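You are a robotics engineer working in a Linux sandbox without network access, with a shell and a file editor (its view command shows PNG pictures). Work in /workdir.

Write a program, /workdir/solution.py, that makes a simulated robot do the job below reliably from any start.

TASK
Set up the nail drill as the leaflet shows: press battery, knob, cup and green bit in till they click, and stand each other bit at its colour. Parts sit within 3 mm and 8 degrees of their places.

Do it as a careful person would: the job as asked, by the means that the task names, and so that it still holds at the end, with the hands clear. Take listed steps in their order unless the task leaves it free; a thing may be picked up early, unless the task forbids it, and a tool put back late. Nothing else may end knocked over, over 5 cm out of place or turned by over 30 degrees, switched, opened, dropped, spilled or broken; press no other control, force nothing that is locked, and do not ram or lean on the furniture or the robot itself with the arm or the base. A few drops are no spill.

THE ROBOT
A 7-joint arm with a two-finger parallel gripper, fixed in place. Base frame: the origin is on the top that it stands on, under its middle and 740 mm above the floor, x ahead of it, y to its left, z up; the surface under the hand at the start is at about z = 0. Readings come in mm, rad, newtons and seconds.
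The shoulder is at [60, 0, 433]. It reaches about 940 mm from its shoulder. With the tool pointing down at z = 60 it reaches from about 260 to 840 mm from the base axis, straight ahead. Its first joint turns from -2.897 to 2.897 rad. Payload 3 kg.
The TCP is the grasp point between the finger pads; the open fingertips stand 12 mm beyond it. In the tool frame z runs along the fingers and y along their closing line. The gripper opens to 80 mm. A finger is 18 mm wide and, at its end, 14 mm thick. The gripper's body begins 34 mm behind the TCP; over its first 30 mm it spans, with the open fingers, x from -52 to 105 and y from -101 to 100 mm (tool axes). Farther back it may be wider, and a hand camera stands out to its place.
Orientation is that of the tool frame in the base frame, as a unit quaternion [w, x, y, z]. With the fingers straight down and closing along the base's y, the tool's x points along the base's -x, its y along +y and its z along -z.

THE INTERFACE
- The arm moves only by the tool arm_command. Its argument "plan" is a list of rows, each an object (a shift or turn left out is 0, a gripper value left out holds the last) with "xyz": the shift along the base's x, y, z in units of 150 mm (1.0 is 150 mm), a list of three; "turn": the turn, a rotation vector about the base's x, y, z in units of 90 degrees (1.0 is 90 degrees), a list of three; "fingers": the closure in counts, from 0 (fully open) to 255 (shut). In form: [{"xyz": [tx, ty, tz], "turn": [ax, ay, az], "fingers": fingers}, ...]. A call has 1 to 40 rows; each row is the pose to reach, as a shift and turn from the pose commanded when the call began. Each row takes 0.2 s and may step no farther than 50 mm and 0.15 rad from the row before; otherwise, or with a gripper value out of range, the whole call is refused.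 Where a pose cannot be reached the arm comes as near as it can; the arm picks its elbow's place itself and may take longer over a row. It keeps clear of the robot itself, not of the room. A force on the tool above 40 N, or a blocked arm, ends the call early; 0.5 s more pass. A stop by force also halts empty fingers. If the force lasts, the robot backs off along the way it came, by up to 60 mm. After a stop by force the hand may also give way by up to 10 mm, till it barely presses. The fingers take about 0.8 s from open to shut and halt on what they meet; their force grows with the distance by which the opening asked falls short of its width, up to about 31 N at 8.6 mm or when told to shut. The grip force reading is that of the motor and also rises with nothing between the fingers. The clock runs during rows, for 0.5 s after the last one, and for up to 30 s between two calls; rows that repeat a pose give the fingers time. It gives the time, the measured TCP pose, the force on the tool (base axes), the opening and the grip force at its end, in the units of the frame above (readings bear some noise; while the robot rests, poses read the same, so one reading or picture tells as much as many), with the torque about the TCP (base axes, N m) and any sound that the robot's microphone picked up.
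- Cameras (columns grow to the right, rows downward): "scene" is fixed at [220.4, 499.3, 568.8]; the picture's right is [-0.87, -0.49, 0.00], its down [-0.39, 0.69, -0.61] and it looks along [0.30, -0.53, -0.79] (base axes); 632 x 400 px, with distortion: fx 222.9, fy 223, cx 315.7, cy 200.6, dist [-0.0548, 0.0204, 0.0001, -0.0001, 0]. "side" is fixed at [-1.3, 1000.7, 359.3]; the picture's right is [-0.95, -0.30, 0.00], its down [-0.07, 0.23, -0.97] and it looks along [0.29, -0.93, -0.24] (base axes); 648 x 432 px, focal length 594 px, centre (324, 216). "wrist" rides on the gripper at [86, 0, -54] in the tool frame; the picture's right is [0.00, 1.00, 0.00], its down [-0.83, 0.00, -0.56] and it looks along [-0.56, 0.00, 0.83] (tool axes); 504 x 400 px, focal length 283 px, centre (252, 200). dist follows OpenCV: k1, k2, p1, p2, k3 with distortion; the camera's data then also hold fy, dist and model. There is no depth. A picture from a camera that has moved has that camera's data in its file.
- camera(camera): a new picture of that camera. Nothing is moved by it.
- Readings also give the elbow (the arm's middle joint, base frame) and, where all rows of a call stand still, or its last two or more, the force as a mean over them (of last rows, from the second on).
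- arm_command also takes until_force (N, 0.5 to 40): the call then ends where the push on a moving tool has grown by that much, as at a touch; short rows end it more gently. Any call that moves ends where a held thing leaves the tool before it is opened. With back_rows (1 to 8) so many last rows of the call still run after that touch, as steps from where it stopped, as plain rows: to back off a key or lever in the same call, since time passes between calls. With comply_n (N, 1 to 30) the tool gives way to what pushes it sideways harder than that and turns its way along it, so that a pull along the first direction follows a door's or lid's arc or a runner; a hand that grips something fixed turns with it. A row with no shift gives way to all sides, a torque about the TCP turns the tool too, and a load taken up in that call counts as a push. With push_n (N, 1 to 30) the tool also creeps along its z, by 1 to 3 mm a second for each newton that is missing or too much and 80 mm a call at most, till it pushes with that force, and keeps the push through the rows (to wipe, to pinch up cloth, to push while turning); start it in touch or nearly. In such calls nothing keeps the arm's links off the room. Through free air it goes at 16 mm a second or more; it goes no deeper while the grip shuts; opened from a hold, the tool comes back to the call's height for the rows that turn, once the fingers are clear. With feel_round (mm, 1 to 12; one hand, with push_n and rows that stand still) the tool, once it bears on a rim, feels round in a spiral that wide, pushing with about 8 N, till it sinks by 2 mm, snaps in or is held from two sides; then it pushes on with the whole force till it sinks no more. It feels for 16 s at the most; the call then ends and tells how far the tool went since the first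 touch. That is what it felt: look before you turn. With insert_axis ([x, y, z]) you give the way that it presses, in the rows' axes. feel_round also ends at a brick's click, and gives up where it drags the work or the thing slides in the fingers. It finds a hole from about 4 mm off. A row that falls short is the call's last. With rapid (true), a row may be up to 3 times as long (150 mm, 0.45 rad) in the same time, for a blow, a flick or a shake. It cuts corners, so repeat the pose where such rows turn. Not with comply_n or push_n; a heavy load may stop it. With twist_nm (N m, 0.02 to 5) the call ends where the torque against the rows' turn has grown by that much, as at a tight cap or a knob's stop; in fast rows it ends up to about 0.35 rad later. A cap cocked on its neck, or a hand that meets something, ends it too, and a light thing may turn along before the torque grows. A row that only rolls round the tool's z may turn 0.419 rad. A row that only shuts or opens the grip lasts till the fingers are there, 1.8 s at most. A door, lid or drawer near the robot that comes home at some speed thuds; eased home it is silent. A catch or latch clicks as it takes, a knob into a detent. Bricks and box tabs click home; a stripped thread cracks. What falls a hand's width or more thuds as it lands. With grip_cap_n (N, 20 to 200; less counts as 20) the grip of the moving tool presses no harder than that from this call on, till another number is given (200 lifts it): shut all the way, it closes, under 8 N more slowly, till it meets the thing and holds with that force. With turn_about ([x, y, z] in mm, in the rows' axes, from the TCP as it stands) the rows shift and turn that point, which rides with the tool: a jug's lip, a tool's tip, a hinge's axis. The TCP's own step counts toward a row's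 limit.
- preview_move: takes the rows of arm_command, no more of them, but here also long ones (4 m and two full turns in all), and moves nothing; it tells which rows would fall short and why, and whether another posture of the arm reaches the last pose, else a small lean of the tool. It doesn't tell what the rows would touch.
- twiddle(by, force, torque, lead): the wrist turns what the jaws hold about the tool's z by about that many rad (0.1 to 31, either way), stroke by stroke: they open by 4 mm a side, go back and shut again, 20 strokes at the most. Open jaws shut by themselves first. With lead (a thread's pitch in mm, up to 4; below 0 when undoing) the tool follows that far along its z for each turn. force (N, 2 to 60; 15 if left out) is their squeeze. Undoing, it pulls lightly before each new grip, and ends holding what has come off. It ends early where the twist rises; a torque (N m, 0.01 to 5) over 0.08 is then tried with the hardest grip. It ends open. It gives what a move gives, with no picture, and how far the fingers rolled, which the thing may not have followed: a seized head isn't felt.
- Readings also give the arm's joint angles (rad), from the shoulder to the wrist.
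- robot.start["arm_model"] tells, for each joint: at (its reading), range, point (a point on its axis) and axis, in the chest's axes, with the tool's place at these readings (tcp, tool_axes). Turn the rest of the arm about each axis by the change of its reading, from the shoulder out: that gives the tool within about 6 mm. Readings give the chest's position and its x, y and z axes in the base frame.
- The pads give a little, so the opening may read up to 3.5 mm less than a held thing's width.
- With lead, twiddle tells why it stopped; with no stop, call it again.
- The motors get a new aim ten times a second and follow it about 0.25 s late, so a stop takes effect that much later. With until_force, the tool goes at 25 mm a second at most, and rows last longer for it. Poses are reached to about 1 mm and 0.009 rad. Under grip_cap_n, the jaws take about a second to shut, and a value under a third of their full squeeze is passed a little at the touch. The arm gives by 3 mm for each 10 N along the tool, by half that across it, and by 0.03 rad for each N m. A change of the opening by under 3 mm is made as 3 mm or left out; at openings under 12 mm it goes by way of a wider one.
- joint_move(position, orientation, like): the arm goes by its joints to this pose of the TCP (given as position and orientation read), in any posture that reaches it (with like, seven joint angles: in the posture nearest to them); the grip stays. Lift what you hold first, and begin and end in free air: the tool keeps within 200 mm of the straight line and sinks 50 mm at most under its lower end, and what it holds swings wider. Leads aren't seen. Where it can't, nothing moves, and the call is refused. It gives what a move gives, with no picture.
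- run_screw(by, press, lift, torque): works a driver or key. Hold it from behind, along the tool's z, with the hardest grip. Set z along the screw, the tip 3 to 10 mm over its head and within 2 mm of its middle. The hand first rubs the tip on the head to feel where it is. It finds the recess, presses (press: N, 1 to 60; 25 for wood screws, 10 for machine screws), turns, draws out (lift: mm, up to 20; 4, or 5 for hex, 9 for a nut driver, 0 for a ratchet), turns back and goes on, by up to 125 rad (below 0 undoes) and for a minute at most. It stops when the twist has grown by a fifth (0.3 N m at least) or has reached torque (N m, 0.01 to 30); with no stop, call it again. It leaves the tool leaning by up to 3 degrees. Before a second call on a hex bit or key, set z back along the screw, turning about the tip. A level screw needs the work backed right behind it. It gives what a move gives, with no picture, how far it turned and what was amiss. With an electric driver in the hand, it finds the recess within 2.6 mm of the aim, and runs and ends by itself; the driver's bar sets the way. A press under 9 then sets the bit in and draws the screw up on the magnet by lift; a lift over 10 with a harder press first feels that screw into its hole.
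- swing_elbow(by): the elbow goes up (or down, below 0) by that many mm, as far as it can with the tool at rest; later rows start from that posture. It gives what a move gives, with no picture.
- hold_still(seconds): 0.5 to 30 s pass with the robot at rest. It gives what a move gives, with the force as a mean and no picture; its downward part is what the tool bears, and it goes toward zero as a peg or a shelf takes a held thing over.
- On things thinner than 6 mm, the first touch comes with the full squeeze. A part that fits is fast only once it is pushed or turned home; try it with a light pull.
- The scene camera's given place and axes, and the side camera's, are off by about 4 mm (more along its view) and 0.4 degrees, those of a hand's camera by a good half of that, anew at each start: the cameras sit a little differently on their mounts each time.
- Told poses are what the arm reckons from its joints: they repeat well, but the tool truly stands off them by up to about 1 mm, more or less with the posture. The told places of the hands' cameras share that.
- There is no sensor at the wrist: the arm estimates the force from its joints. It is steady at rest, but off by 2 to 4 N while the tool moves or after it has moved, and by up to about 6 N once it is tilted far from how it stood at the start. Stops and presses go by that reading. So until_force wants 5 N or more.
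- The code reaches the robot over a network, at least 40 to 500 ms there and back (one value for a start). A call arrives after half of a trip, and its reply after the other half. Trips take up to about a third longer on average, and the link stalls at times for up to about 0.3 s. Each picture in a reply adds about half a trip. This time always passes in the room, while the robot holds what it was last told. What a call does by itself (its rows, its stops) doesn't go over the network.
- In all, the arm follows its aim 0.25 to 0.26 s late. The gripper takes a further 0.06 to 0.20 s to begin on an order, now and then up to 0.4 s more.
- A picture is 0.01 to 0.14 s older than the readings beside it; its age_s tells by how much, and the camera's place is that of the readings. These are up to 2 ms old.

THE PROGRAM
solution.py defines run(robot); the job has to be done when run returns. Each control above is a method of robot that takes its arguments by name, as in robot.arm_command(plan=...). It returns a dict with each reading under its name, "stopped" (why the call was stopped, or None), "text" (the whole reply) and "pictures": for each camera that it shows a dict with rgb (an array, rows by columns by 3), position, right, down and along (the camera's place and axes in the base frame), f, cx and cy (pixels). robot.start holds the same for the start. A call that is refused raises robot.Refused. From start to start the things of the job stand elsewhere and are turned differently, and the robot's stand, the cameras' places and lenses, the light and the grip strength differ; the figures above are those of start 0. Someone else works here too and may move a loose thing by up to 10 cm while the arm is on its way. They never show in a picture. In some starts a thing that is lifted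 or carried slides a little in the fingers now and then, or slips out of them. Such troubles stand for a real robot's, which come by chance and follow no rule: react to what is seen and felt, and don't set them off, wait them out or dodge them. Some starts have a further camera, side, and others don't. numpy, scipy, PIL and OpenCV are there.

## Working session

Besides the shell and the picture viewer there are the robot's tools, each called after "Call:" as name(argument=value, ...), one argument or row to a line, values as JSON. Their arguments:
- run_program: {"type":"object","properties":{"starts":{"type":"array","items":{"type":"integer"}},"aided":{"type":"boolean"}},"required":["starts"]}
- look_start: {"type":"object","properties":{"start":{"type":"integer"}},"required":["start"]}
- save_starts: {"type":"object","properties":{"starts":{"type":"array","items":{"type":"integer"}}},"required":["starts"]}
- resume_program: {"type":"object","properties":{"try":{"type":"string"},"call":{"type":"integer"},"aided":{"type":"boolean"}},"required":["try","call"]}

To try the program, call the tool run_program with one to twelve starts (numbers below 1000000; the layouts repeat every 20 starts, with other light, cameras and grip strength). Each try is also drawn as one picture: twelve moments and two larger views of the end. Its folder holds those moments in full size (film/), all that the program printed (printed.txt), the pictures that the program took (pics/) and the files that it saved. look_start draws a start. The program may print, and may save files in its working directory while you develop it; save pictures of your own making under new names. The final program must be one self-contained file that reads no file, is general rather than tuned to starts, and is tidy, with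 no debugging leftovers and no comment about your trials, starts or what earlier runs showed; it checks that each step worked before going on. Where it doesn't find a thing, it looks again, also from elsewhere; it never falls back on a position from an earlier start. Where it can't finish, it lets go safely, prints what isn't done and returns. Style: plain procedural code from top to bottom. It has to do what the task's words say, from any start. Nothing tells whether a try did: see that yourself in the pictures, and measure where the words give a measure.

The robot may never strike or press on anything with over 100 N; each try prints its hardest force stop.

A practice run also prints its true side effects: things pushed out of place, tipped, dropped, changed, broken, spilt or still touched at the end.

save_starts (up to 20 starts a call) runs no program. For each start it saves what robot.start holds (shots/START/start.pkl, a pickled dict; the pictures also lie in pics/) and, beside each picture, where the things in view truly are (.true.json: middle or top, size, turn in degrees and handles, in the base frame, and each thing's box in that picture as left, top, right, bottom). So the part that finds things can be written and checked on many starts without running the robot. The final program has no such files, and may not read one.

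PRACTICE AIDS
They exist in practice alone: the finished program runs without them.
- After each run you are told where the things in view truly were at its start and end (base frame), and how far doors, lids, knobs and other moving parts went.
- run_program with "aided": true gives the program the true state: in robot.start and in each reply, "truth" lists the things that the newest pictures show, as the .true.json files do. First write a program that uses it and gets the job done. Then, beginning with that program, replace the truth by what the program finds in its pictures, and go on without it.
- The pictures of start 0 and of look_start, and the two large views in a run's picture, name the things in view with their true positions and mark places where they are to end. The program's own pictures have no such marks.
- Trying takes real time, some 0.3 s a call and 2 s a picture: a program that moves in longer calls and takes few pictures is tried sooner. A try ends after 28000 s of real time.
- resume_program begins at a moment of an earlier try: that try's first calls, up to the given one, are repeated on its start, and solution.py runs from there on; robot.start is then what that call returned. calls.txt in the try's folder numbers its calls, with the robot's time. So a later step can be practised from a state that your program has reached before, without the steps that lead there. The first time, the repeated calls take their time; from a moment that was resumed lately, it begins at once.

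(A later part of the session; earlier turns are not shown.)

```bash
cd /workdir; cat src/h_plan.py; cat dev/x_debug.py
```

```text
# ---------------------------------------------------------------- choosing grasps

PAD = 4 * Z
STAND_OFF = 60
HOVER = 22
AWKWARD = 12


def square_holds(name):
    """Ways to hold a part between the pads (its pose in the tool's frame), each with what speaks against it."""
    found = []
    for slant in np.arange(-150, 151, 7.5):
        axis = turn(Y * np.radians(slant)) @ -Z
        hides_tip = -72 < slant < -35
        for roll in (0, np.pi / 2) if name == 'battery' else (0,):
            hold = PAD - axis * PARTS[name]['grip'], frame(axis, np.cross(Y, axis)) @ turn(Z * roll)
            found.append((abs(slant) / 20 + max(-slant, 0) / 40 + 4 * hides_tip + roll, hold))
    return found


def rough_holds(name, pose):
    """Ways to hold a part that only serve to move it: also askew in the fingers, or off their middle."""
    found = [(0, hold) for _, hold in square_holds(name)]
    for _ in range(0 if name == 'battery' else 600):
        tilt, (along, aside) = dice.uniform(-1, 1), dice.uniform(-1, 1, 2) * (6, 1.5)
        rotation = turn(Z * dice.uniform(0, 2 * np.pi)) @ frame(-Z) @ turn(Y * tilt)
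        hand = apply(pose, Z * (PARTS[name]['grip'] + along)) - rotation @ (PAD + Y * aside), rotation
        hold = compose(inverse(hand), (pose[0], frame(pose[1][:, 2], Z)))
        if abs(hold[1][1, 2]) < 0.72:
            found.append((0.5 + 6 * hold[1][1, 2] ** 2 + abs(along) / 5 + abs(aside), hold))
    return found


def width_in(name, hold):
    """How wide a part is between the pads, a thin shank aside."""
    corners = corners_of(name)
    return np.ptp(apply(hold, corners[np.hypot(corners[:, 0], corners[:, 1]) > 1.8])[:, 1])


def stances(name, pose, hold, opening, taking):
    """The tool's poses that have a part in this hold, raised a little where the fingers would meet the ground."""
    if name == 'battery':
        rotations = pose[1] @ spin(2, np.array([0, np.pi])) @ hold[1].T
    else:
        rotations = frame(pose[1][:, 2], Z) @ spin(2, np.arange(24) * np.pi / 12) @ hold[1].T
    positions = pose[0] - rotations @ hold[0]
    tips = carried((positions, rotations), finger_points(opening))
    rises = np.maximum(ground_under(tips) + 1.2 - tips[..., 2], 0).max(1)
    in_pad = apply(hold, Z * PARTS[name]['grip']) - PAD - rotations[:, 2] * rises[:, None]
    good = abs(in_pad).max(1) < 6.5 if taking else rises < 5
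    return (positions + np.outer(rises, Z))[good], rotations[good]


def route(poses, blocks):
    """A posture for the first pose from which the arm goes straight on through the others: (cost, posture)."""
    found = easy_postures(poses[0])
    if not len(found):
        return np.inf, None
    costs = strain(found) + 0.1 * np.maximum(20 - arm_clearance(found, blocks), 0)
    best = np.inf, None
    for _ in range(3):
        if costs.min() > best[0]:
            break
        path = [found[costs.argmin()]]
        for pose in poses[1:]:
            path.append(None if path[-1] is None else follow(path[-1], pose))
        if path[-1] is not None and limit_room(np.array(path)).min() > 0.03:
            spare = arm_clearance(np.array(path), blocks).min()
            if spare > 0:
                cost = strain(np.array(path)).max() + 0.1 * max(20 - spare, 0)
                best = min(best, (cost, path[0]), key=lambda each: each[0])
        costs[abs(found - path[0]).max(1) < 0.4] = np.inf
    return best


def lift_for(name, pose):
    """How far a part has to rise before it is free."""
    return 8 + max(0, -floating(name, pose)[1])


def best_stance(name, pose, hold, rise, taking, limit=np.inf):
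    """How the hand best takes a part at a pose, or leaves it there; None if there is no way under the limit's cost.

    The empty hand comes or goes along its fingers. The part goes straight up, or comes straight down, by rise.
    """
    blocks, best = obstacles(name), None
    way = [(STAND_OFF, 0), (0, 0), (0, rise), (40, rise)] if taking else [(0, rise), (0, 0), (STAND_OFF, 0)]
    steps = np.vstack([(0, 0)] + [np.linspace(a, b, 4) for a, b in zip(way, way[1:])])
    for play, handicap in ((14, 0), (9, 1.5), (6, 3)):
        opening = width_in(name, hold) + play
        if handicap > limit or opening > 78:
            continue
        positions, rotations = stances(name, pose, hold, opening, taking)
        spares = np.full(len(positions), 40.0)
        for back, up in steps:
            free = spares > 0
            if free.any():
                poses = positions[free] - rotations[free, :, 2] * back + Z * up, rotations[free]
                spares[free] = np.minimum(spares[free], hand_clearance(poses, opening, blocks))
        ranked = []
        for stance, spare in zip(zip(positions, rotations), spares):
            crowding = handicap + 0.4 * max(10 - spare, 0) + state['shyness'] * dice.uniform()
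            found = postures(stance) if spare > 0 and crowding < limit else []
            if len(found):
                ranked.append((crowding + strain(found).min(), crowding, stance))
        for least, crowding, stance in sorted(ranked, key=lambda each: each[0]):
            if least < limit - 0.3:
                cost, posture = route([backed(shifted(stance, Z * up), back) for back, up in way], blocks)
                if cost + crowding < limit:
                    limit = cost + crowding
                    best = dict(cost=limit, stance=stance, posture=posture, opening=opening)
    return best


def plan_pick(name, pose, holds, goals, rise):
    """How best to take a part from a pose so that it can be left at one of some others; None if there is no way."""
    best, limit = None, np.inf
    for cost, hold in sorted(holds, key=lambda each: each[0]):
        if cost > limit - 0.3 or apply(hold, corners_of(name))[:, 2].min() < -29:
            continue
        taking = best_stance(name, pose, hold, lift_for(name, pose), True, limit - cost)
        for goal in goals if taking else []:
            spent = cost + taking['cost']
            leaving = best_stance(name, goal, compose(inverse(taking['stance']), pose), rise, False, limit - spent)
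            if leaving:
                limit = spent + leaving['cost']
                best = dict(taking, cost=limit, goal=goal)
    return best


def plan_to_seat(name, pose):
    return plan_pick(name, pose, square_holds(name), [seat_of(name)], PARTS[name]['depth'] + HOVER)


def plan_ahead(name, pose):
    """The plan to take a part from a pose to its seat, once the parts before it are in theirs."""
    known = dict(things)
    for other in list(PARTS)[:list(PARTS).index(name)]:
        if other not in RINGS:
            things[other] = seat_of(other)
    plan = plan_to_seat(name, pose)
    things.clear()
    things.update(known)
    return plan


def lying(name, level):
    """The rotation that a part comes to rest in on its side, heading this way."""
    corners = corners_of(name) - Z * 0.63 * size_of(name)[2]
    rotations = [frame(level + Z * rise, np.cross(Z, level)) for rise in np.linspace(-0.25, 0.25, 21)]
    return max(rotations, key=lambda rotation: (corners @ rotation[2]).min())


def resting(name, spot, rotation):
    """The pose of a part that rests at a spot."""
    pose = spot - rotation @ SHAPES[name][0]['middle'], rotation
    return shifted(pose, -Z * floating(name, pose)[1])


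def free_places(name, count):
    """Poses for a part to rest in on the open mat."""
    spots_ = SHOULDER * (1, 1, 0) + heading(dice.uniform(-2, 2, 800)) * dice.uniform(330, 600, (800, 1))
    room = np.min([distance_to(each, spots_ + 20 * Z) for each in obstacles(name) if each is not TABLE], 0)
    room = np.minimum(room, inside_mat(spots_))
    for index, spot in enumerate(spots_[np.argsort(-np.minimum(room, 140), kind='stable')[:count]]):
        level = turn(Z * dice.uniform(-1.7, 1.7)) @ unit((SHOULDER - spot) * (1, 1, 0))
        stands = name in ('battery', 'knob') and index % 2 == 0
        yield resting(name, spot, frame(Z, level) if stands else lying(name, level))


def board_places(name):
    """Poses for a bit to lie in on a board, its head towards an edge, where the hand can come at it from low down."""
    for board in BOARDS if name in BITS else ():
        for edge in np.array([(52, 0, 0), (-52, 0, 0), (0, 87, 0), (0, -87, 0)]):
            level = things[board][1] @ turn(Z * dice.uniform(-0.6, 0.6)) @ unit(edge)
            yield resting(name, apply(things[board], edge), lying(name, level))


def good_places(name):
    """Resting places from which a part can be taken to its seat, each with the cost of that, the best first."""
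    places = [(plan_ahead(name, pose), pose) for pose in (*board_places(name), *free_places(name, 10))]
    return sorted([(plan['cost'], pose) for plan, pose in places if plan], key=lambda each: each[0])


def plan_drag(name):
    """How the fingertips best bear on a lying part and draw it towards more room; None if there is no way."""
    blocks, corners = obstacles(name), apply(things[name], corners_of(name))
    width = size_of(name)[1]
    top = apply(things[name], Z * PARTS[name]['grip']) + Z * width / 2
    shifts = np.vstack([0 * Z, 35 * heading(np.arange(24) * np.pi / 12)])
    room = sum(np.min([distance_to(each, top + shifts + Z * up) for each in blocks if each is not TABLE], 0)
               for up in (0, 50))
    for shift in shifts[np.argsort(-room)][:(room > room[0]).sum()]:
        swept = corners + np.linspace(0 * Z, shift, 8)[:, None] + 3 * Z
        spares = clearance(swept, 0, blocks)
        if spares.min() < min(spares[0], 1) - 0.5:
            continue
        leans = heading(dice.uniform(0, 2 * np.pi, 1500)) * dice.uniform(0, 0.9, (1500, 1))
        rotations = turn(leans) @ spin(2, dice.uniform(0, 2 * np.pi, 1500)) @ frame(-Z)
        positions = top - rotations[:, :, 2] * TIP
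        offsets = [shift * share - 2 * Z for share in (0, 0.3, 0.6, 1)] + [-rotations[:, :, 2] * back for back in (20, 60)]
        spares = np.min([hand_clearance((positions + offset, rotations), width / 2, blocks) for offset in offsets], 0)
        costs = np.linalg.norm(leans, axis=1) + 4 * abs(rotations[:, 2, 1]) - 2 * abs(rotations[:, :, 1] @ unit(shift))
        for index in [index for index in np.argsort(costs) if spares[index] > 0][:30]:
            stance = positions[index], rotations[index]
            end = shifted(stance, shift)
            posture = route([backed(stance, STAND_OFF), stance, end, backed(end, STAND_OFF)], blocks)[1]
            if posture is not None:
                return dict(stance=stance, posture=posture, shift=shift)
    return None


# ---- development wrapper (not part of the final program)
import pickle,time,traceback
np.set_printoptions(suppress=True,linewidth=170,precision=1)
LOG=open('log.txt','w'); COUNT=[0]; TRUTH={}
def log(*a): print(f"{state['reading']['time_s']:.0f}s",*a,file=LOG,flush=True)
NAMES={44:'black',46:'yellow',47:'red',48:'blue',49:'green'}
def tname(t):
    n=t['name']
    if 'polishing' in n: return NAMES[int(t['size'][2])]
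    if 'knob' not in n and 'drill' not in n and 'handpiece' not in n: return None
    for k in ('battery','knob','cup','handpiece','dock','leaflet','board'):
        if k in n: return k
class Spy:
    def __init__(s,r): s.r=r; s.n=0
    def __getattr__(s,k):
        f=getattr(s.r,k)
        if k in('start','Refused'): return f
        def g(**kw):
            s.n+=1
            try: r=f(**kw)
            except s.r.Refused as e: log('  REFUSED',k,e,np.round(kw.get('like',0),2).tolist(),'from',state['reading']['joint angles']); raise
            if k=='camera':
                for t in r.get('truth') or []:
                    if tname(t): TRUTH[tname(t)]=t
            elif r['stopped'] or r.get('heard'): log('  ',k,'call',s.n,'stopped:',r['stopped'],'heard:',r.get('heard'),'F',r['force'],'at',r['position'],'gap',r['finger_gap'])
            return r
        return g
_snapshot=snapshot
def snapshot():
    v=_snapshot(); COUNT[0]+=1; v['n']=COUNT[0]
    w=dict(v,image=(v['image']*255+.5).astype(np.uint8),level=None)
    pickle.dump((w,dict(things),{k:x for k,x in state.items() if k not in('robot','reading')},{k:x for k,x in state['reading'].items() if k!='pictures'},dict(TRUTH)),open(f'v{COUNT[0]:03d}.pkl','wb'))
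    return v
def err(name,pose):
    t=TRUTH.get(name)
    if not t: return ''
    c=middle_of(name,pose) if name!='dock' else pose[0]-Z*14
    return f"err {c-t['centre']} tilt {angle_between(pose[1][:,2],Z):.0f}:{t['tilt']}"
def hold_text():
    h=state['hold']; n=state['held']
    return f"grip@{apply(h,Z*PARTS[n]['grip'])} tip@{h[0]} slant {np.degrees(np.arctan2(-h[1][0,2],-h[1][2,2])):.1f} side {np.degrees(np.arcsin(h[1][1,2])):.1f} gap {gap()} {err(n,compose(tool(),h))}"
def wrap(name,after=None):
    f=globals()[name]
    def g(*a,**k):
        t=time.process_time()
        try: r=f(*a,**k)
        except Exception as e: log(name,a[0] if a and isinstance(a[0],str) else '','RAISED',repr(e),'v',COUNT[0],'call',state['robot'].n); raise
        log(name,a[0] if a and isinstance(a[0],str) else '',f'v{COUNT[0]} c{state["robot"].n} cpu{time.process_time()-t:.0f}',after(r,*a) if after else '')
        return r
    globals()[name]=g
wrap('inspect',lambda r,n,g:(r,err(n,things[n]) if r else g[0]))
wrap('take_stock'); wrap('survey',lambda r:state['azimuths']); wrap('measure_dock',lambda r:f"{state['mount'][0]} {err('dock',things['dock'])}")
wrap('refine',lambda r,n,v:f"{r[0]} {err(n,r)}"); wrap('measure_hold',lambda r,v,*g:hold_text()+(' SLID' if r else ''))
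def plan_text(r,n,p=None):
    p=p or things[n]
    if not r or p is not things[n]: return bool(r)
    h=compose(inverse(r['stance']),p)
    return f"cost {r['cost']:.1f} slant {np.degrees(np.arctan2(-h[1][0,2],-h[1][2,2])):.0f} skew {np.degrees(np.arcsin(h[1][1,2])):.0f} at {r['stance'][0]} open {r['opening']:.0f} q {r['posture']} goal {r['goal'][0]}"
wrap('plan_pick',lambda r,n,p,*a:plan_text(r,n,p)); wrap('plan_drag',lambda r,n:r and f"{r['stance'][0]} z {r['stance'][1][:,2]} shift {r['shift']}"); wrap('drag'); wrap('prepare')
wrap('push_in',lambda r,n,g,rim:f"{r} left {(tool()[0]-g[0])} F {state['reading']['force']} {state['heard']}")
wrap('offset_from_seat',lambda r,n,v:f"{r} {err(n,seat_of(n))}"); wrap('pick'); wrap('place'); wrap('put_down'); wrap('press')
_mh=measure_hold
def measure_hold(v,*g,**k):
    a=state['grasped']; before=f"grasped grip@{apply(a,Z*PARTS[state['held']]['grip'])} tip@{a[0]}"
    if g: log('  ',before)
    _mh(v,*g,**k)
    if a is not state['grasped']: log('   SLID from',before)
_note=note
def note(reply,aim):
    d=np.array(reply['position'])-aim[0]
    if not reply['stopped'] and np.linalg.norm(d)>3 and np.linalg.norm(reply['force'])<7: log('   SHORT',d,'call',state['robot'].n,reply['text'][:200].replace('\n',' '))
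    return _note(reply,aim)
_run=run
def run(robot):
    try: _run(Spy(robot))
    except Exception: traceback.print_exc(file=LOG); print('CRASH',traceback.format_exc()[-600:])
    print('cpu',round(time.process_time()),'pictures',COUNT[0]); LOG.close()
```

```bash
cd /workdir; cat src/i_job.py
```

```text
# ---------------------------------------------------------------- taking and placing

# Where to try next when a part lands beside its way in: along and across the line of sight, in steps.
TRIES = [(0, 0), (1, 0), (-1, 0), (0, 1), (0, -1), (2, 0), (-2, 0), (1, 1), (-1, -1), (1, -1), (-1, 1)]
PATIENCE = 7


def go_to(plan):
    if not plan:
        raise Failed('the hand has no room')
    if not travel(plan['posture']):
        state['missed'].append(plan['posture'])
        raise Failed('the arm found no way')


def measure_hold(view, *guesses, trust=1.0):
    """Finds how the held part sits in the fingers: as it was gripped, unless the picture is clearly against that."""
    name, hand = state['held'], tool()
    pivot = apply(inverse(state['grasped']), PAD)
    pose, rows = fit(name, compose(hand, state['grasped']), [view], (0.3, 0.6, 0.3, 2, 1, 1), axes=hand[1], pivot=pivot)
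    best = merit(rows) + trust * (0.3 * max(merit(rows), 0) + 5), pose, rows
    starts = [(guess, pivot, 1.5) for guess in guesses]
    for slide, swivel in grid([0, -4, 4, -9, 9], [0, -0.2, 0.2, -0.45, 0.45]):
        rotation = turn(Y * swivel) @ state['grasped'][1]
        starts.append(((PAD - rotation @ (pivot + Z * slide), rotation), pivot + Z * slide, 0.25))
    for start, point, across in starts:
        axes = hand[1] @ frame(start[1][:, 2], np.cross(Y, start[1][:, 2]))
        pose, rows = fit(name, compose(hand, start), [view], (across, 1, 2, 3, 4, 3), (9, 6, 4, 2, 2), axes, point)
        if merit(rows) > best[0] and len(rows) > 12:
            best = merit(rows), pose, rows
            state['grasped'] = compose(inverse(hand), pose)
    if len(best[2]) < 12 or support(best[2]).mean() < 0.2:
        raise Failed(f'the {name} is not seen in the fingers')
    state['hold'] = compose(inverse(hand), best[1])


def pick(name, plan):
    """Takes a part and lifts it clear."""
    set_fingers(plan['opening'])
    go_to(plan)
    start, grip, views = state['aim'], Z * PARTS[name]['grip'], []
    rise, lay = lift_for(name, things[name]), is_lying(name)
    try:
        for distance in (28, 6, 0):
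            views.append(look())
            pose = refine(name, views)
            grasp = shifted(plan['stance'], (apply(pose, grip) - apply(things[name], grip)) * (1, 1, 0))
            tips = apply(grasp, finger_points(gap()))
            if distance or size_of(name)[1] > 15 or (tips[:, 2] - ground_under(tips)).min() > 2.5:
                feel_to(backed(grasp, distance))
            else:
                feel_to(shifted(grasp, 2 * Z), 2)
                glide(shifted(grasp, -4 * Z), 0.7, until_force=5)
                glide(shifted(grasp, Z * (tool()[0][2] + 0.7 - grasp[0][2])))
        set_fingers(0)
        position, rotation = compose(inverse(tool()), pose)
        squared = frame(rotation[:, 2] * (1, 0, 1), rotation[:, 0])
        middle = (position + rotation @ grip) * (1, 0, 1)
        if not 0.5 * size_of(name)[1] < gap() < width_in(name, (position, rotation)) + 3:
            lose(name)
    except Failed:
        set_fingers(plan['opening'])
        glide(start, 5, until_force=10)
        raise
    del things[name]
    state['held'], state['origin'] = name, pose
    state['hold'] = state['grasped'] = middle - squared @ grip, squared
    try:
        feel_to(shifted(state['aim'], Z * rise), 3, 12)
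    except Failed:
        state['failures'][name] += 2
        state['held'], state['lost'] = None, True
        set_fingers(plan['opening'])
        glide(backed(state['aim'], 40), 5, until_force=10)
        raise Failed(f'the {name} did not come away') from None
    feel_to(backed(state['aim'], 40), 6, 12)
    measure_hold(snapshot(), (middle - rotation @ grip, rotation), state['hold'], trust=0.6 if lay else 1)


def let_go(opening, rise=0):
    """Eases off, rises by so much, opens the fingers and draws them back."""
    name = state['held']
    glide(shifted(state['aim'], Z * ((tool()[0] - state['aim'][0])[2] + rise)), 2)
    things[name], state['held'] = compose(tool(), state['hold']), None
    set_fingers(opening)
    glide(backed(state['aim'], STAND_OFF), 6, until_force=12)


def over_seat(name, height):
    """The tool's pose that has the held part this high over its seat, turned as little as can be."""
    seat = seat_of(name)
    rotation = state['aim'][1] @ state['hold'][1]
    if name == 'battery':
        rotation = frame(Z, seat[1][:, 0] * (seat[1][:, 0] @ rotation[:, 0]))
    return compose((apply(seat, Z * height), frame(seat[1][:, 2], rotation[:, 0])), inverse(state['hold']))


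def push_in(name, goal, rim):
    """Pushes the tool down towards a pose till the part is home; false if it is held up this high over it."""
    axis, idle = seat_of(name)[1][:, 2], np.array(state['reading']['force'])
    glide(shifted(goal, -axis), 1.5, until_force=6)
    for _ in range(PARTS[name]['depth'] + 25):
        push, left = (state['reading']['force'] - idle) @ axis, (tool()[0] - goal[0]) @ axis
        if clicked():
            break
        if left > rim and push > 7:
            return False
        if left < -6 or push > (32 if PARTS[name]['clicks'] else 5 if left < 3 else 10):
            break
        glide(shifted(state['aim'], -axis), 1)
    return True


def clicked():
    return 'snap' in state['heard'] or 'click' in state['heard']


def press(name):
    """Presses with the shut fingers on a part that stands in its seat; true if it clicks."""
    seat = seat_of(name)
    hold = Z * (TIP + size_of(name)[2]), frame(-Z)
    plan = best_stance(name, seat, hold, 30, False)
    set_fingers(0)
    go_to(plan)
    state['heard'] = ''
    push_in(name, plan['stance'], 30)
    glide(shifted(plan['stance'], Z * 50), 5)
    return clicked()


def place(name):
    """Brings the held part to its seat, puts it in and lets go of it."""
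    base, depth, views = base_of(name), PARTS[name]['depth'], []
    plan = best_stance(name, seat_of(name), state['hold'], depth + HOVER, False)
    go_to(plan)
    state['brought'].add(name)
    try:
        for height in (10, 4, 3):
            views.append(look())
            things[base] = refine(base, views)
            measure_hold(views[-1])
            feel_to(over_seat(name, depth + height), 3)
        sight = frame(Z, seat_of(name)[0] - eye_of(views[-1])[0])
        state['heard'] = ''
        for along, across in TRIES:
            aside = sight @ (along, across, 0) * PARTS[name]['play']
            feel_to(shifted(over_seat(name, depth + 3), aside), 2)
            if push_in(name, shifted(over_seat(name, 0), aside), depth - 3):
                break
            glide(shifted(state['aim'], Z * 7), 3)
            measure_hold(look(), trust=0.4)
        else:
            raise Failed(f'the {name} did not find its way in')
        if not clicked():
            offset = offset_from_seat(name, [snapshot()])
            if offset is None or offset > depth - 5:
                raise Failed(f'the {name} did not go in')
    except Failed:
        if state['held']:
            glide(shifted(state['aim'], Z * (depth + 10)), 3, until_force=15)
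        raise
    let_go(plan['opening'])
    finish(name, clicked())


def finish(name, fast):
    """Makes sure that a part in its seat is all the way home."""
    if PARTS[name]['clicks'] and not fast:
        fast = press(name)
        if not fast:
            print(f'No click was heard from the {name}.')
    things[name], view = seat_of(name), snapshot()
    offset = offset_from_seat(name, [view])
    if (is_gone(name, [view]) or (offset or 0) > 4) if fast else (offset is None or abs(offset) > 2):
        if not inspect_seat(name) or abs(things[name][0] - seat_of(name)[0]).max() > 2.5:
            lose(name)
    things[name] = seat_of(name)
    state['seated'].append(name)


def put_down(places=()):
    """Lays the held part down: in one of these poses, else on the open mat, else where it was taken from."""
    name = state['held']
    for pose in (*places, *free_places(name, 30), state['origin']):
        plan = best_stance(name, pose, state['hold'], HOVER, False)
        if plan and travel(plan['posture']):
            if glide(shifted(plan['stance'], Z * 6), 4, until_force=6):
                glide(shifted(plan['stance'], -Z * 12), 1, until_force=5)
            let_go(plan['opening'], abs(tool()[1][2, 1]) * (plan['opening'] - gap()) / 2)
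            inspect(name, things[name])
            return
    raise Failed(f'there was no place to put the {name} down')


def drag(name):
    """Draws a lying part out of a tight place, in the groove between the fingertips."""
    plan = plan_drag(name)
    set_fingers(size_of(name)[1] / 2)
    go_to(plan)
    refine(name, [look()])
    if glide(shifted(plan['stance'], Z * 8), until_force=8) and not glide(shifted(plan['stance'], -Z * 7), 0.7, until_force=5):
        glide(shifted(state['aim'], -2.5 * Z), 1)
        glide(shifted(state['aim'], plan['shift']), 2, until_force=15)
    glide(backed(state['aim'], STAND_OFF), 6, until_force=12)
    inspect(name, shifted(things[name], plan['shift'] / 2))


def is_lying(name, degrees=18):
    return name in things and angle_between(things[name][1][:, 2], Z) > degrees


def prepare(name):
    """Gives the plan to take a part to its seat. A lying part is first moved, if that makes it much easier."""
    plan, places = plan_ahead(name, things[name]), []
    for _ in range(5):
        if not is_lying(name) or (plan and plan['cost'] < AWKWARD):
            break
        places = places or good_places(name)
        better = [pose for cost, pose in places if not plan or cost < plan['cost'] - 4][:5]
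        move = better and plan_pick(name, things[name], rough_holds(name, things[name]), better, HOVER)
        if move:
            pick(name, move)
            put_down([move['goal'], *better])
        elif better and not plan and (is_lying(name, 60) or state['shyness'] > 1):
            drag(name)
        else:
            break
        if name not in things:
            raise Failed(f'the {name} was lost from sight')
        plan = plan_ahead(name, things[name])
    return plan


def install(name):
    """Gets a part from wherever it is into its place."""
    if state['lost'] or (name not in things and name != state['held']):
        take_stock()
    if base_of(name) not in things or (name not in things and name != state['held']):
        raise Failed(f'the {name} or its place was not found')
    if state['held']:
        measure_hold(snapshot())
        return place(name)
    offset = apply(inverse(seat_of(name)), things[name][0])
    if np.linalg.norm(offset[:2]) < 2.5 and offset[2] < (PARTS[name]['depth'] - 4 if PARTS[name]['clicks'] else 2):
        return finish(name, False)
    plan = prepare(name)
    if not plan:
        raise Failed(f'the hand cannot get at the {name}')
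    pick(name, plan)
    place(name)


def attempt(step, *arguments):
    """Runs a step; false, with a word on why, if it fails."""
    try:
        step(*arguments)
    except (Failed, state['robot'].Refused) as trouble:
        print(f'Trouble: {trouble}.')
        return False
    return True


def next_part():
    """The part whose turn it is. Of the loose bits, those that lie flat need the most room on the dock and go first."""
    waiting, failures = [name for name in PARTS if name not in state['seated']], state['failures']
    if waiting[0] not in RINGS:
        return waiting[0]
    return min(waiting, key=lambda name: (name != state['held'], failures[name] >= PATIENCE,
                                          failures[name] - 3 * is_lying(name, 60), is_lying(name)))


def run(robot):
    failures = dict.fromkeys(PARTS, 0)
    state.update(robot=robot, reading=robot.start, heard='', held=None, hold=None, walls=[], azimuths=[50, 15, -20],
                 mount=upright(0, 0, 0), calibrated=False, lost=True, alarms=[], seated=[], shyness=0,
                 brought=set(), doubted=[], missed=[], failures=failures)
    state['aim'] = tool()
    glide(shifted(tool(), Z * (430 - tool()[0][2]) - 40 * unit((tool()[0] - SHOULDER) * (1, 1, 0))), 30)
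    any(attempt(take_stock) for _ in range(4))
    for name in BITS:
        if is_lying(name) and not state['held'] and not state['lost']:
            attempt(prepare, name)
    while len(state['seated']) < len(PARTS):
        if state['lost']:
            attempt(take_stock)
        name = next_part()
        if failures[name] >= PATIENCE:
            break
        state['shyness'] = failures[name]
        if state['held'] and (state['held'] != name or failures[name] in (2, 4) and not state['lost']):
            attempt(put_down)
        if not attempt(install, state['held'] or name):
            failures[name] += 1
        elif len(state['seated']) == len(PARTS):
            attempt(measure_dock)
    if state['held']:
        attempt(put_down)
    overview(15)
    waiting = [name for name in PARTS if name not in state['seated']]
    print('Not done: ' + ', '.join(waiting) if waiting else 'The nail drill is set up.')
```

Call:
run_program(
  starts=[280,281,284,285,288,294,296,315],
  aided=true,
)

```text
start 280: the program ran to its end; ended at 1112 s after 706 calls; force stops 0; side effects: none; picture: runs/029_start280/film.png
truly, at the start (base frame, mm): nail drill dock middle [327.0, 165.0, 26.0], turned 162.0 degrees; drill handpiece middle [303.0, 368.0, 59.0], turned 82.0 degrees; polishing bit middle [310.0, -129.0, 28.0], turned 100.0 degrees; polishing bit middle [178.0, -70.0, 29.0], turned 100.0 degrees; polishing bit middle [334.0, -42.0, 29.0], turned 100.0 degrees; polishing bit middle [257.0, -56.0, 27.0], turned 100.0 degrees; drill battery pack middle [194.0, 454.0, 49.0], turned -78.0 degrees; speed knob middle [209.0, 377.0, 29.0], turned 82.0 degrees; handpiece cup middle [485.0, 463.0, 15.0], turned 63.0 degrees; polishing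 bit middle [226.0, -143.0, 30.0], turned 100.0 degrees; nail drill leaflet middle [554.0, 199.0, 133.0], turned -90.0 degrees; nail drill parts board middle [249.0, 411.0, 10.0], turned -98.0 degrees
truly, at the end (base frame, mm): nail drill dock middle [328.0, 161.0, 26.0], turned 163.0 degrees; drill handpiece middle [268.0, 156.0, 99.0], turned -65.0 degrees; polishing bit middle [384.0, 182.0, 45.0], turned -89.0 degrees; polishing bit middle [353.0, 191.0, 46.0], turned 101.0 degrees; polishing bit middle [323.0, 200.0, 46.0], turned -58.0 degrees; polishing bit middle [292.0, 210.0, 44.0], turned 145.0 degrees; drill battery pack middle [375.0, 124.0, 44.0], turned 163.0 degrees; speed knob middle [322.0, 142.0, 49.0], turned 157.0 degrees; handpiece cup middle [268.0, 156.0, 50.0], turned -49.0 degrees; polishing bit middle [268.0, 156.0, 163.0], turned 175.0 degrees; nail drill leaflet middle [554.0, 199.0, 133.0], turned -90.0 degrees; nail drill parts board middle [264.0, -95.0, 10.0], turned -80.0 degrees
Trouble: the blue did not find its way in.
The nail drill is set up.
cpu 313 pictures 144

start 281: the program ran to its end; ended at 1094 s after 694 calls; force stops 0; side effects: none; picture: runs/029_start281/film.png
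truly, at the start (base frame, mm): nail drill dock middle [371.0, -43.0, 26.0], turned 145.0 degrees; drill handpiece middle [558.0, 81.0, 59.0], turned 42.0 degrees; polishing bit middle [216.0, -249.0, 28.0], turned 47.0 degrees; polishing bit middle [240.0, -72.0, 7.0], turned 84.0 degrees; polishing bit middle [299.0, -216.0, 29.0], turned 47.0 degrees; polishing bit middle [242.0, -162.0, 27.0], turned 47.0 degrees; drill battery pack middle [531.0, 218.0, 49.0], turned -118.0 degrees; speed knob middle [492.0, 149.0, 29.0], turned 42.0 degrees; handpiece cup middle [611.0, 135.0, 30.0], turned 42.0 degrees; polishing bit middle [154.0, -189.0, 30.0], turned 47.0 degrees; nail drill parts board middle [545.0, 149.0, 10.0], turned -138.0 degrees; nail drill leaflet middle [630.0, -172.0, 133.0], turned -132.0 degrees
truly, at the end (base frame, mm): nail drill dock middle [370.0, -43.0, 26.0], turned 145.0 degrees; drill handpiece middle [312.0, -29.0, 99.0], turned 141.0 degrees; polishing bit middle [430.0, -41.0, 45.0], turned 98.0 degrees; polishing bit middle [404.0, -23.0, 46.0], turned -103.0 degrees; polishing bit middle [378.0, -4.0, 46.0], turned 101.0 degrees; polishing bit middle [352.0, 14.0, 44.0], turned -137.0 degrees; drill battery pack middle [403.0, -93.0, 44.0], turned 144.0 degrees; speed knob middle [359.0, -59.0, 49.0], turned -155.0 degrees; handpiece cup middle [312.0, -29.0, 50.0], turned 173.0 degrees; polishing bit middle [312.0, -29.0, 163.0], turned 81.0 degrees
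Trouble: the green is not where it was.
Trouble: the black is not where it was.
Trouble: the red is not where it was.
The nail drill is set up.
cpu 350 pictures 145

start 284: the program ran to its end; ended at 1193 s after 671 calls; force stops 0; side effects: none; picture: runs/029_start284/film.png
truly, at the start (base frame, mm): nail drill dock middle [336.0, 193.0, 26.0], turned -15.0 degrees; drill handpiece middle [310.0, 383.0, 59.0], turned 90.0 degrees; polishing bit middle [294.0, -126.0, 28.0], turned 90.0 degrees; polishing bit middle [173.0, -46.0, 29.0], turned 91.0 degrees; polishing bit middle [331.0, -45.0, 29.0], turned 90.0 degrees; polishing bit middle [253.0, -46.0, 27.0], turned 91.0 degrees; drill battery pack middle [190.0, 453.0, 49.0], turned -70.0 degrees; speed knob middle [215.0, 378.0, 29.0], turned 90.0 degrees; handpiece cup middle [430.0, 431.0, 15.0], turned 83.0 degrees; polishing bit middle [208.0, -126.0, 30.0], turned 91.0 degrees; nail drill leaflet middle [561.0, 171.0, 133.0], turned -90.0 degrees; nail drill parts board middle [253.0, -86.0, 10.0], turned -89.0 degrees
truly, at the end (base frame, mm): nail drill dock middle [336.0, 193.0, 26.0], turned -15.0 degrees; drill handpiece middle [396.0, 199.0, 99.0], turned 80.0 degrees; polishing bit middle [281.0, 171.0, 45.0], turned 106.0 degrees; polishing bit middle [172.0, -46.0, 29.0], turned 104.0 degrees; polishing bit middle [342.0, 154.0, 46.0], turned -134.0 degrees; polishing bit middle [373.0, 146.0, 44.0], turned 10.0 degrees; drill battery pack middle [289.0, 229.0, 43.0], turned 165.0 degrees; speed knob middle [342.0, 212.0, 49.0], turned 145.0 degrees; handpiece cup middle [396.0, 200.0, 50.0], turned -84.0 degrees; polishing bit middle [396.0, 199.0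, 163.0], turned 167.0 degrees; nail drill leaflet middle [561.0, 171.0, 133.0], turned -90.0 degrees; nail drill parts board middle [253.0, -85.0, 10.0], turned -89.0 degrees
Trouble: the hand was held up on its way.
Trouble: the hand was held up on its way.
Trouble: the hand was held up on its way.
Trouble: the hand was held up on its way.
Trouble: the blue did not go in.
Trouble: the blue did not go in.
Trouble: the blue did not go in.
Not done: blue
cpu 326 pictures 132

start 285: the program ran to its end; ended at 919 s after 566 calls; force stops 0; side effects: none; picture: runs/029_start285/film.png
truly, at the start (base frame, mm): nail drill dock middle [315.0, 203.0, 26.0], turned -43.0 degrees; drill handpiece middle [340.0, 383.0, 59.0], turned 90.0 degrees; polishing bit middle [320.0, -114.0, 28.0], turned 95.0 degrees; polishing bit middle [194.0, -44.0, 29.0], turned 95.0 degrees; polishing bit middle [352.0, -30.0, 29.0], turned 95.0 degrees; polishing bit middle [273.0, -37.0, 27.0], turned 95.0 degrees; drill battery pack middle [220.0, 453.0, 49.0], turned -70.0 degrees; speed knob middle [245.0, 378.0, 29.0], turned 90.0 degrees; handpiece cup middle [427.0, 398.0, 15.0], turned 76.0 degrees; polishing bit middle [235.0, -120.0, 30.0], turned 95.0 degrees; nail drill leaflet middle [556.0, 45.0, 133.0], turned -97.0 degrees
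truly, at the end (base frame, mm): nail drill dock middle [315.0, 203.0, 26.0], turned -43.0 degrees; drill handpiece middle [371.0, 182.0, 99.0], turned 154.0 degrees; polishing bit middle [256.0, 209.0, 45.0], turned -117.0 degrees; polishing bit middle [279.0, 188.0, 46.0], turned -177.0 degrees; polishing bit middle [303.0, 166.0, 46.0], turned -59.0 degrees; polishing bit middle [326.0, 144.0, 44.0], turned -21.0 degrees; drill battery pack middle [289.0, 257.0, 44.0], turned 138.0 degrees; speed knob middle [329.0, 218.0, 49.0], turned -76.0 degrees; handpiece cup middle [371.0, 182.0, 50.0], turned 111.0 degrees; polishing bit middle [371.0, 182.0, 163.0], turned 158.0 degrees; nail drill leaflet middle [556.0, 45.0, 133.0], turned -97.0 degrees; nail drill parts board middle [277.0, -77.0, 10.0], turned -85.0 degrees
The nail drill is set up.
cpu 270 pictures 115

start 288: the program ran to its end; ended at 944 s after 566 calls; force stops 0; side effects: none; picture: runs/029_start288/film.png
truly, at the start (base frame, mm): nail drill dock middle [318.0, 162.0, 26.0], turned 87.0 degrees; drill handpiece middle [318.0, 367.0, 59.0], turned 97.0 degrees; polishing bit middle [309.0, -135.0, 28.0], turned 95.0 degrees; polishing bit middle [183.0, -64.0, 29.0], turned 95.0 degrees; polishing bit middle [341.0, -51.0, 29.0], turned 95.0 degrees; polishing bit middle [268.0, 27.0, 4.0], turned 139.0 degrees; drill battery pack middle [190.0, 422.0, 49.0], turned -63.0 degrees; speed knob middle [224.0, 351.0, 29.0], turned 97.0 degrees; handpiece cup middle [304.0, 441.0, 30.0], turned 97.0 degrees; polishing bit middle [224.0, -141.0, 30.0], turned 95.0 degrees; nail drill leaflet middle [569.0, 75.0, 133.0], turned -91.0 degrees; nail drill parts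 board middle [254.0, 395.0, 10.0], turned -83.0 degrees
truly, at the end (base frame, mm): nail drill dock middle [318.0, 162.0, 26.0], turned 87.0 degrees; drill handpiece middle [299.0, 219.0, 99.0], turned 85.0 degrees; polishing bit middle [352.0, 112.0, 45.0], turned 34.0 degrees; polishing bit middle [354.0, 144.0, 46.0], turned 41.0 degrees; polishing bit middle [355.0, 176.0, 46.0], turned -24.0 degrees; polishing bit middle [357.0, 208.0, 44.0], turned -10.0 degrees; drill battery pack middle [294.0, 107.0, 43.0], turned -93.0 degrees; speed knob middle [298.0, 163.0, 49.0], turned -71.0 degrees; handpiece cup middle [299.0, 219.0, 50.0], turned -31.0 degrees; polishing bit middle [299.0, 219.0, 163.0], turned 115.0 degrees; nail drill leaflet middle [569.0, 75.0, 133.0], turned -91.0 degrees; nail drill parts board middle [266.0, -98.0, 10.0], turned -85.0 degrees
truly, parts that move: window sash turns from 0 (shut) to 80 (open) degrees: 0 at the start, 0 to 0 on the way, 0 at the end
The nail drill is set up.
cpu 311 pictures 119

start 294: the program ran to its end; ended at 1499 s after 793 calls; force stops 0; side effects: none; picture: runs/029_start294/film.png
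truly, at the start (base frame, mm): nail drill dock middle [399.0, 2.0, 26.0], turned 156.0 degrees; drill handpiece middle [544.0, 89.0, 59.0], turned 33.0 degrees; polishing bit middle [186.0, -235.0, 28.0], turned 53.0 degrees; polishing bit middle [231.0, -42.0, 7.0], turned -126.0 degrees; polishing bit middle [265.0, -193.0, 29.0], turned 53.0 degrees; polishing bit middle [241.0, -59.0, 5.0], turned 57.0 degrees; drill battery pack middle [536.0, 228.0, 49.0], turned -127.0 degrees; speed knob middle [487.0, 166.0, 29.0], turned 33.0 degrees; handpiece cup middle [604.0, 134.0, 30.0], turned 33.0 degrees; polishing bit middle [118.0, -183.0, 30.0], turned 53.0 degrees; nail drill leaflet middle [586.0, -168.0, 133.0], turned -133.0 degrees; nail drill parts board middle [178.0, -178.0, 10.0], turned -127.0 degrees
truly, at the end (base frame, mm): nail drill dock middle [399.0, 2.0, 26.0], turned 156.0 degrees; drill handpiece middle [340.0, 5.0, 99.0], turned 61.0 degrees; polishing bit middle [458.0, 15.0, 45.0], turned 75.0 degrees; polishing bit middle [428.0, 28.0, 46.0], turned 29.0 degrees; polishing bit middle [399.0, 42.0, 46.0], turned 40.0 degrees; polishing bit middle [370.0, 55.0, 44.0], turned -94.0 degrees; drill battery pack middle [441.0, -41.0, 43.0], turned 156.0 degrees; speed knob middle [391.0, -16.0, 49.0], turned -143.0 degrees; handpiece cup middle [339.0, 5.0, 50.0], turned -113.0 degrees; polishing bit middle [340.0, 5.0, 163.0], turned 128.0 degrees
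Trouble: the black is not where it was.
The nail drill is set up.
cpu 560 pictures 166

start 296: the program ran to its end; ended at 1048 s after 575 calls; force stops 0; side effects: none; picture: runs/029_start296/film.png
truly, at the start (base frame, mm): nail drill dock middle [265.0, 104.0, 26.0], turned 163.0 degrees; drill handpiece middle [282.0, 276.0, 59.0], turned 83.0 degrees; polishing bit middle [247.0, -227.0, 28.0], turned 88.0 degrees; polishing bit middle [129.0, -143.0, 29.0], turned 88.0 degrees; polishing bit middle [288.0, -147.0, 29.0], turned 88.0 degrees; polishing bit middle [195.0, -68.0, 5.0], turned 115.0 degrees; drill battery pack middle [172.0, 360.0, 49.0], turned -77.0 degrees; speed knob middle [187.0, 283.0, 29.0], turned 83.0 degrees; handpiece cup middle [286.0, 351.0, 30.0], turned 83.0 degrees; polishing bit middle [162.0, -224.0, 30.0], turned 88.0 degrees; nail drill parts board middle [227.0, 318.0, 10.0], turned -97.0 degrees
truly, at the end (base frame, mm): nail drill dock middle [265.0, 104.0, 26.0], turned 163.0 degrees; drill handpiece middle [205.0, 99.0, 99.0], turned 20.0 degrees; polishing bit middle [321.0, 125.0, 45.0], turned 147.0 degrees; polishing bit middle [291.0, 134.0, 46.0], turned -134.0 degrees; polishing bit middle [260.0, 143.0, 46.0], turned 85.0 degrees; polishing bit middle [229.0, 152.0, 44.0], turned -32.0 degrees; drill battery pack middle [312.0, 67.0, 43.0], turned 163.0 degrees; speed knob middle [259.0, 85.0, 49.0], turned -37.0 degrees; handpiece cup middle [205.0, 99.0, 50.0], turned 35.0 degrees; polishing bit middle [205.0, 99.0, 163.0], turned -166.0 degrees; nail drill leaflet middle [512.0, 87.0, 133.0], turned -86.0 degrees
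The nail drill is set up.
cpu 292 pictures 119

start 315: the program ran to its end; ended at 1459 s after 791 calls; force stops 0; side effects: none; picture: runs/029_start315/film.png
truly, at the start (base frame, mm): nail drill dock middle [316.0, 149.0, 26.0], turned 9.0 degrees; drill handpiece middle [315.0, 324.0, 59.0], turned 100.0 degrees; polishing bit middle [302.0, -140.0, 28.0], turned 86.0 degrees; polishing bit middle [199.0, -55.0, 30.0], turned -9.0 degrees; polishing bit middle [347.0, -62.0, 29.0], turned 86.0 degrees; polishing bit middle [268.0, -57.0, 27.0], turned 86.0 degrees; drill battery pack middle [184.0, 372.0, 49.0], turned -60.0 degrees; speed knob middle [222.0, 302.0, 29.0], turned 100.0 degrees; handpiece cup middle [423.0, 388.0, 15.0], turned -114.0 degrees; polishing bit middle [217.0, -133.0, 30.0], turned 86.0 degrees; nail drill leaflet middle [562.0, 51.0, 133.0], turned -91.0 degrees; nail drill parts board middle [265.0, -97.0, 10.0], turned -94.0 degrees
truly, at the end (base frame, mm): nail drill dock middle [316.0, 149.0, 26.0], turned 9.0 degrees; drill handpiece middle [368.0, 179.0, 99.0], turned 83.0 degrees; polishing bit middle [274.0, 106.0, 45.0], turned 173.0 degrees; polishing bit middle [199.0, -54.0, 22.0], turned -46.0 degrees; polishing bit middle [337.0, 116.0, 46.0], turned 33.0 degrees; polishing bit middle [369.0, 121.0, 44.0], turned 32.0 degrees; drill battery pack middle [258.0, 163.0, 44.0], turned -172.0 degrees; speed knob middle [313.0, 169.0, 49.0], turned -162.0 degrees; handpiece cup middle [368.0, 179.0, 50.0], turned 56.0 degrees; polishing bit middle [368.0, 179.0, 163.0], turned 132.0 degrees; nail drill leaflet middle [562.0, 51.0, 133.0], turned -91.0 degrees; nail drill parts board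 middle [257.0, -99.0, 11.0], turned -97.0 degrees
Trouble: the cup slipped out of the fingers.
Trouble: the blue did not come away.
Trouble: the yellow is not where it was.
Trouble: the blue or its place was not found.
Trouble: the blue or its place was not found.
Trouble: the blue or its place was not found.
Trouble: the blue or its place was not found.
Not done: blue
cpu 475 pictures 201
```

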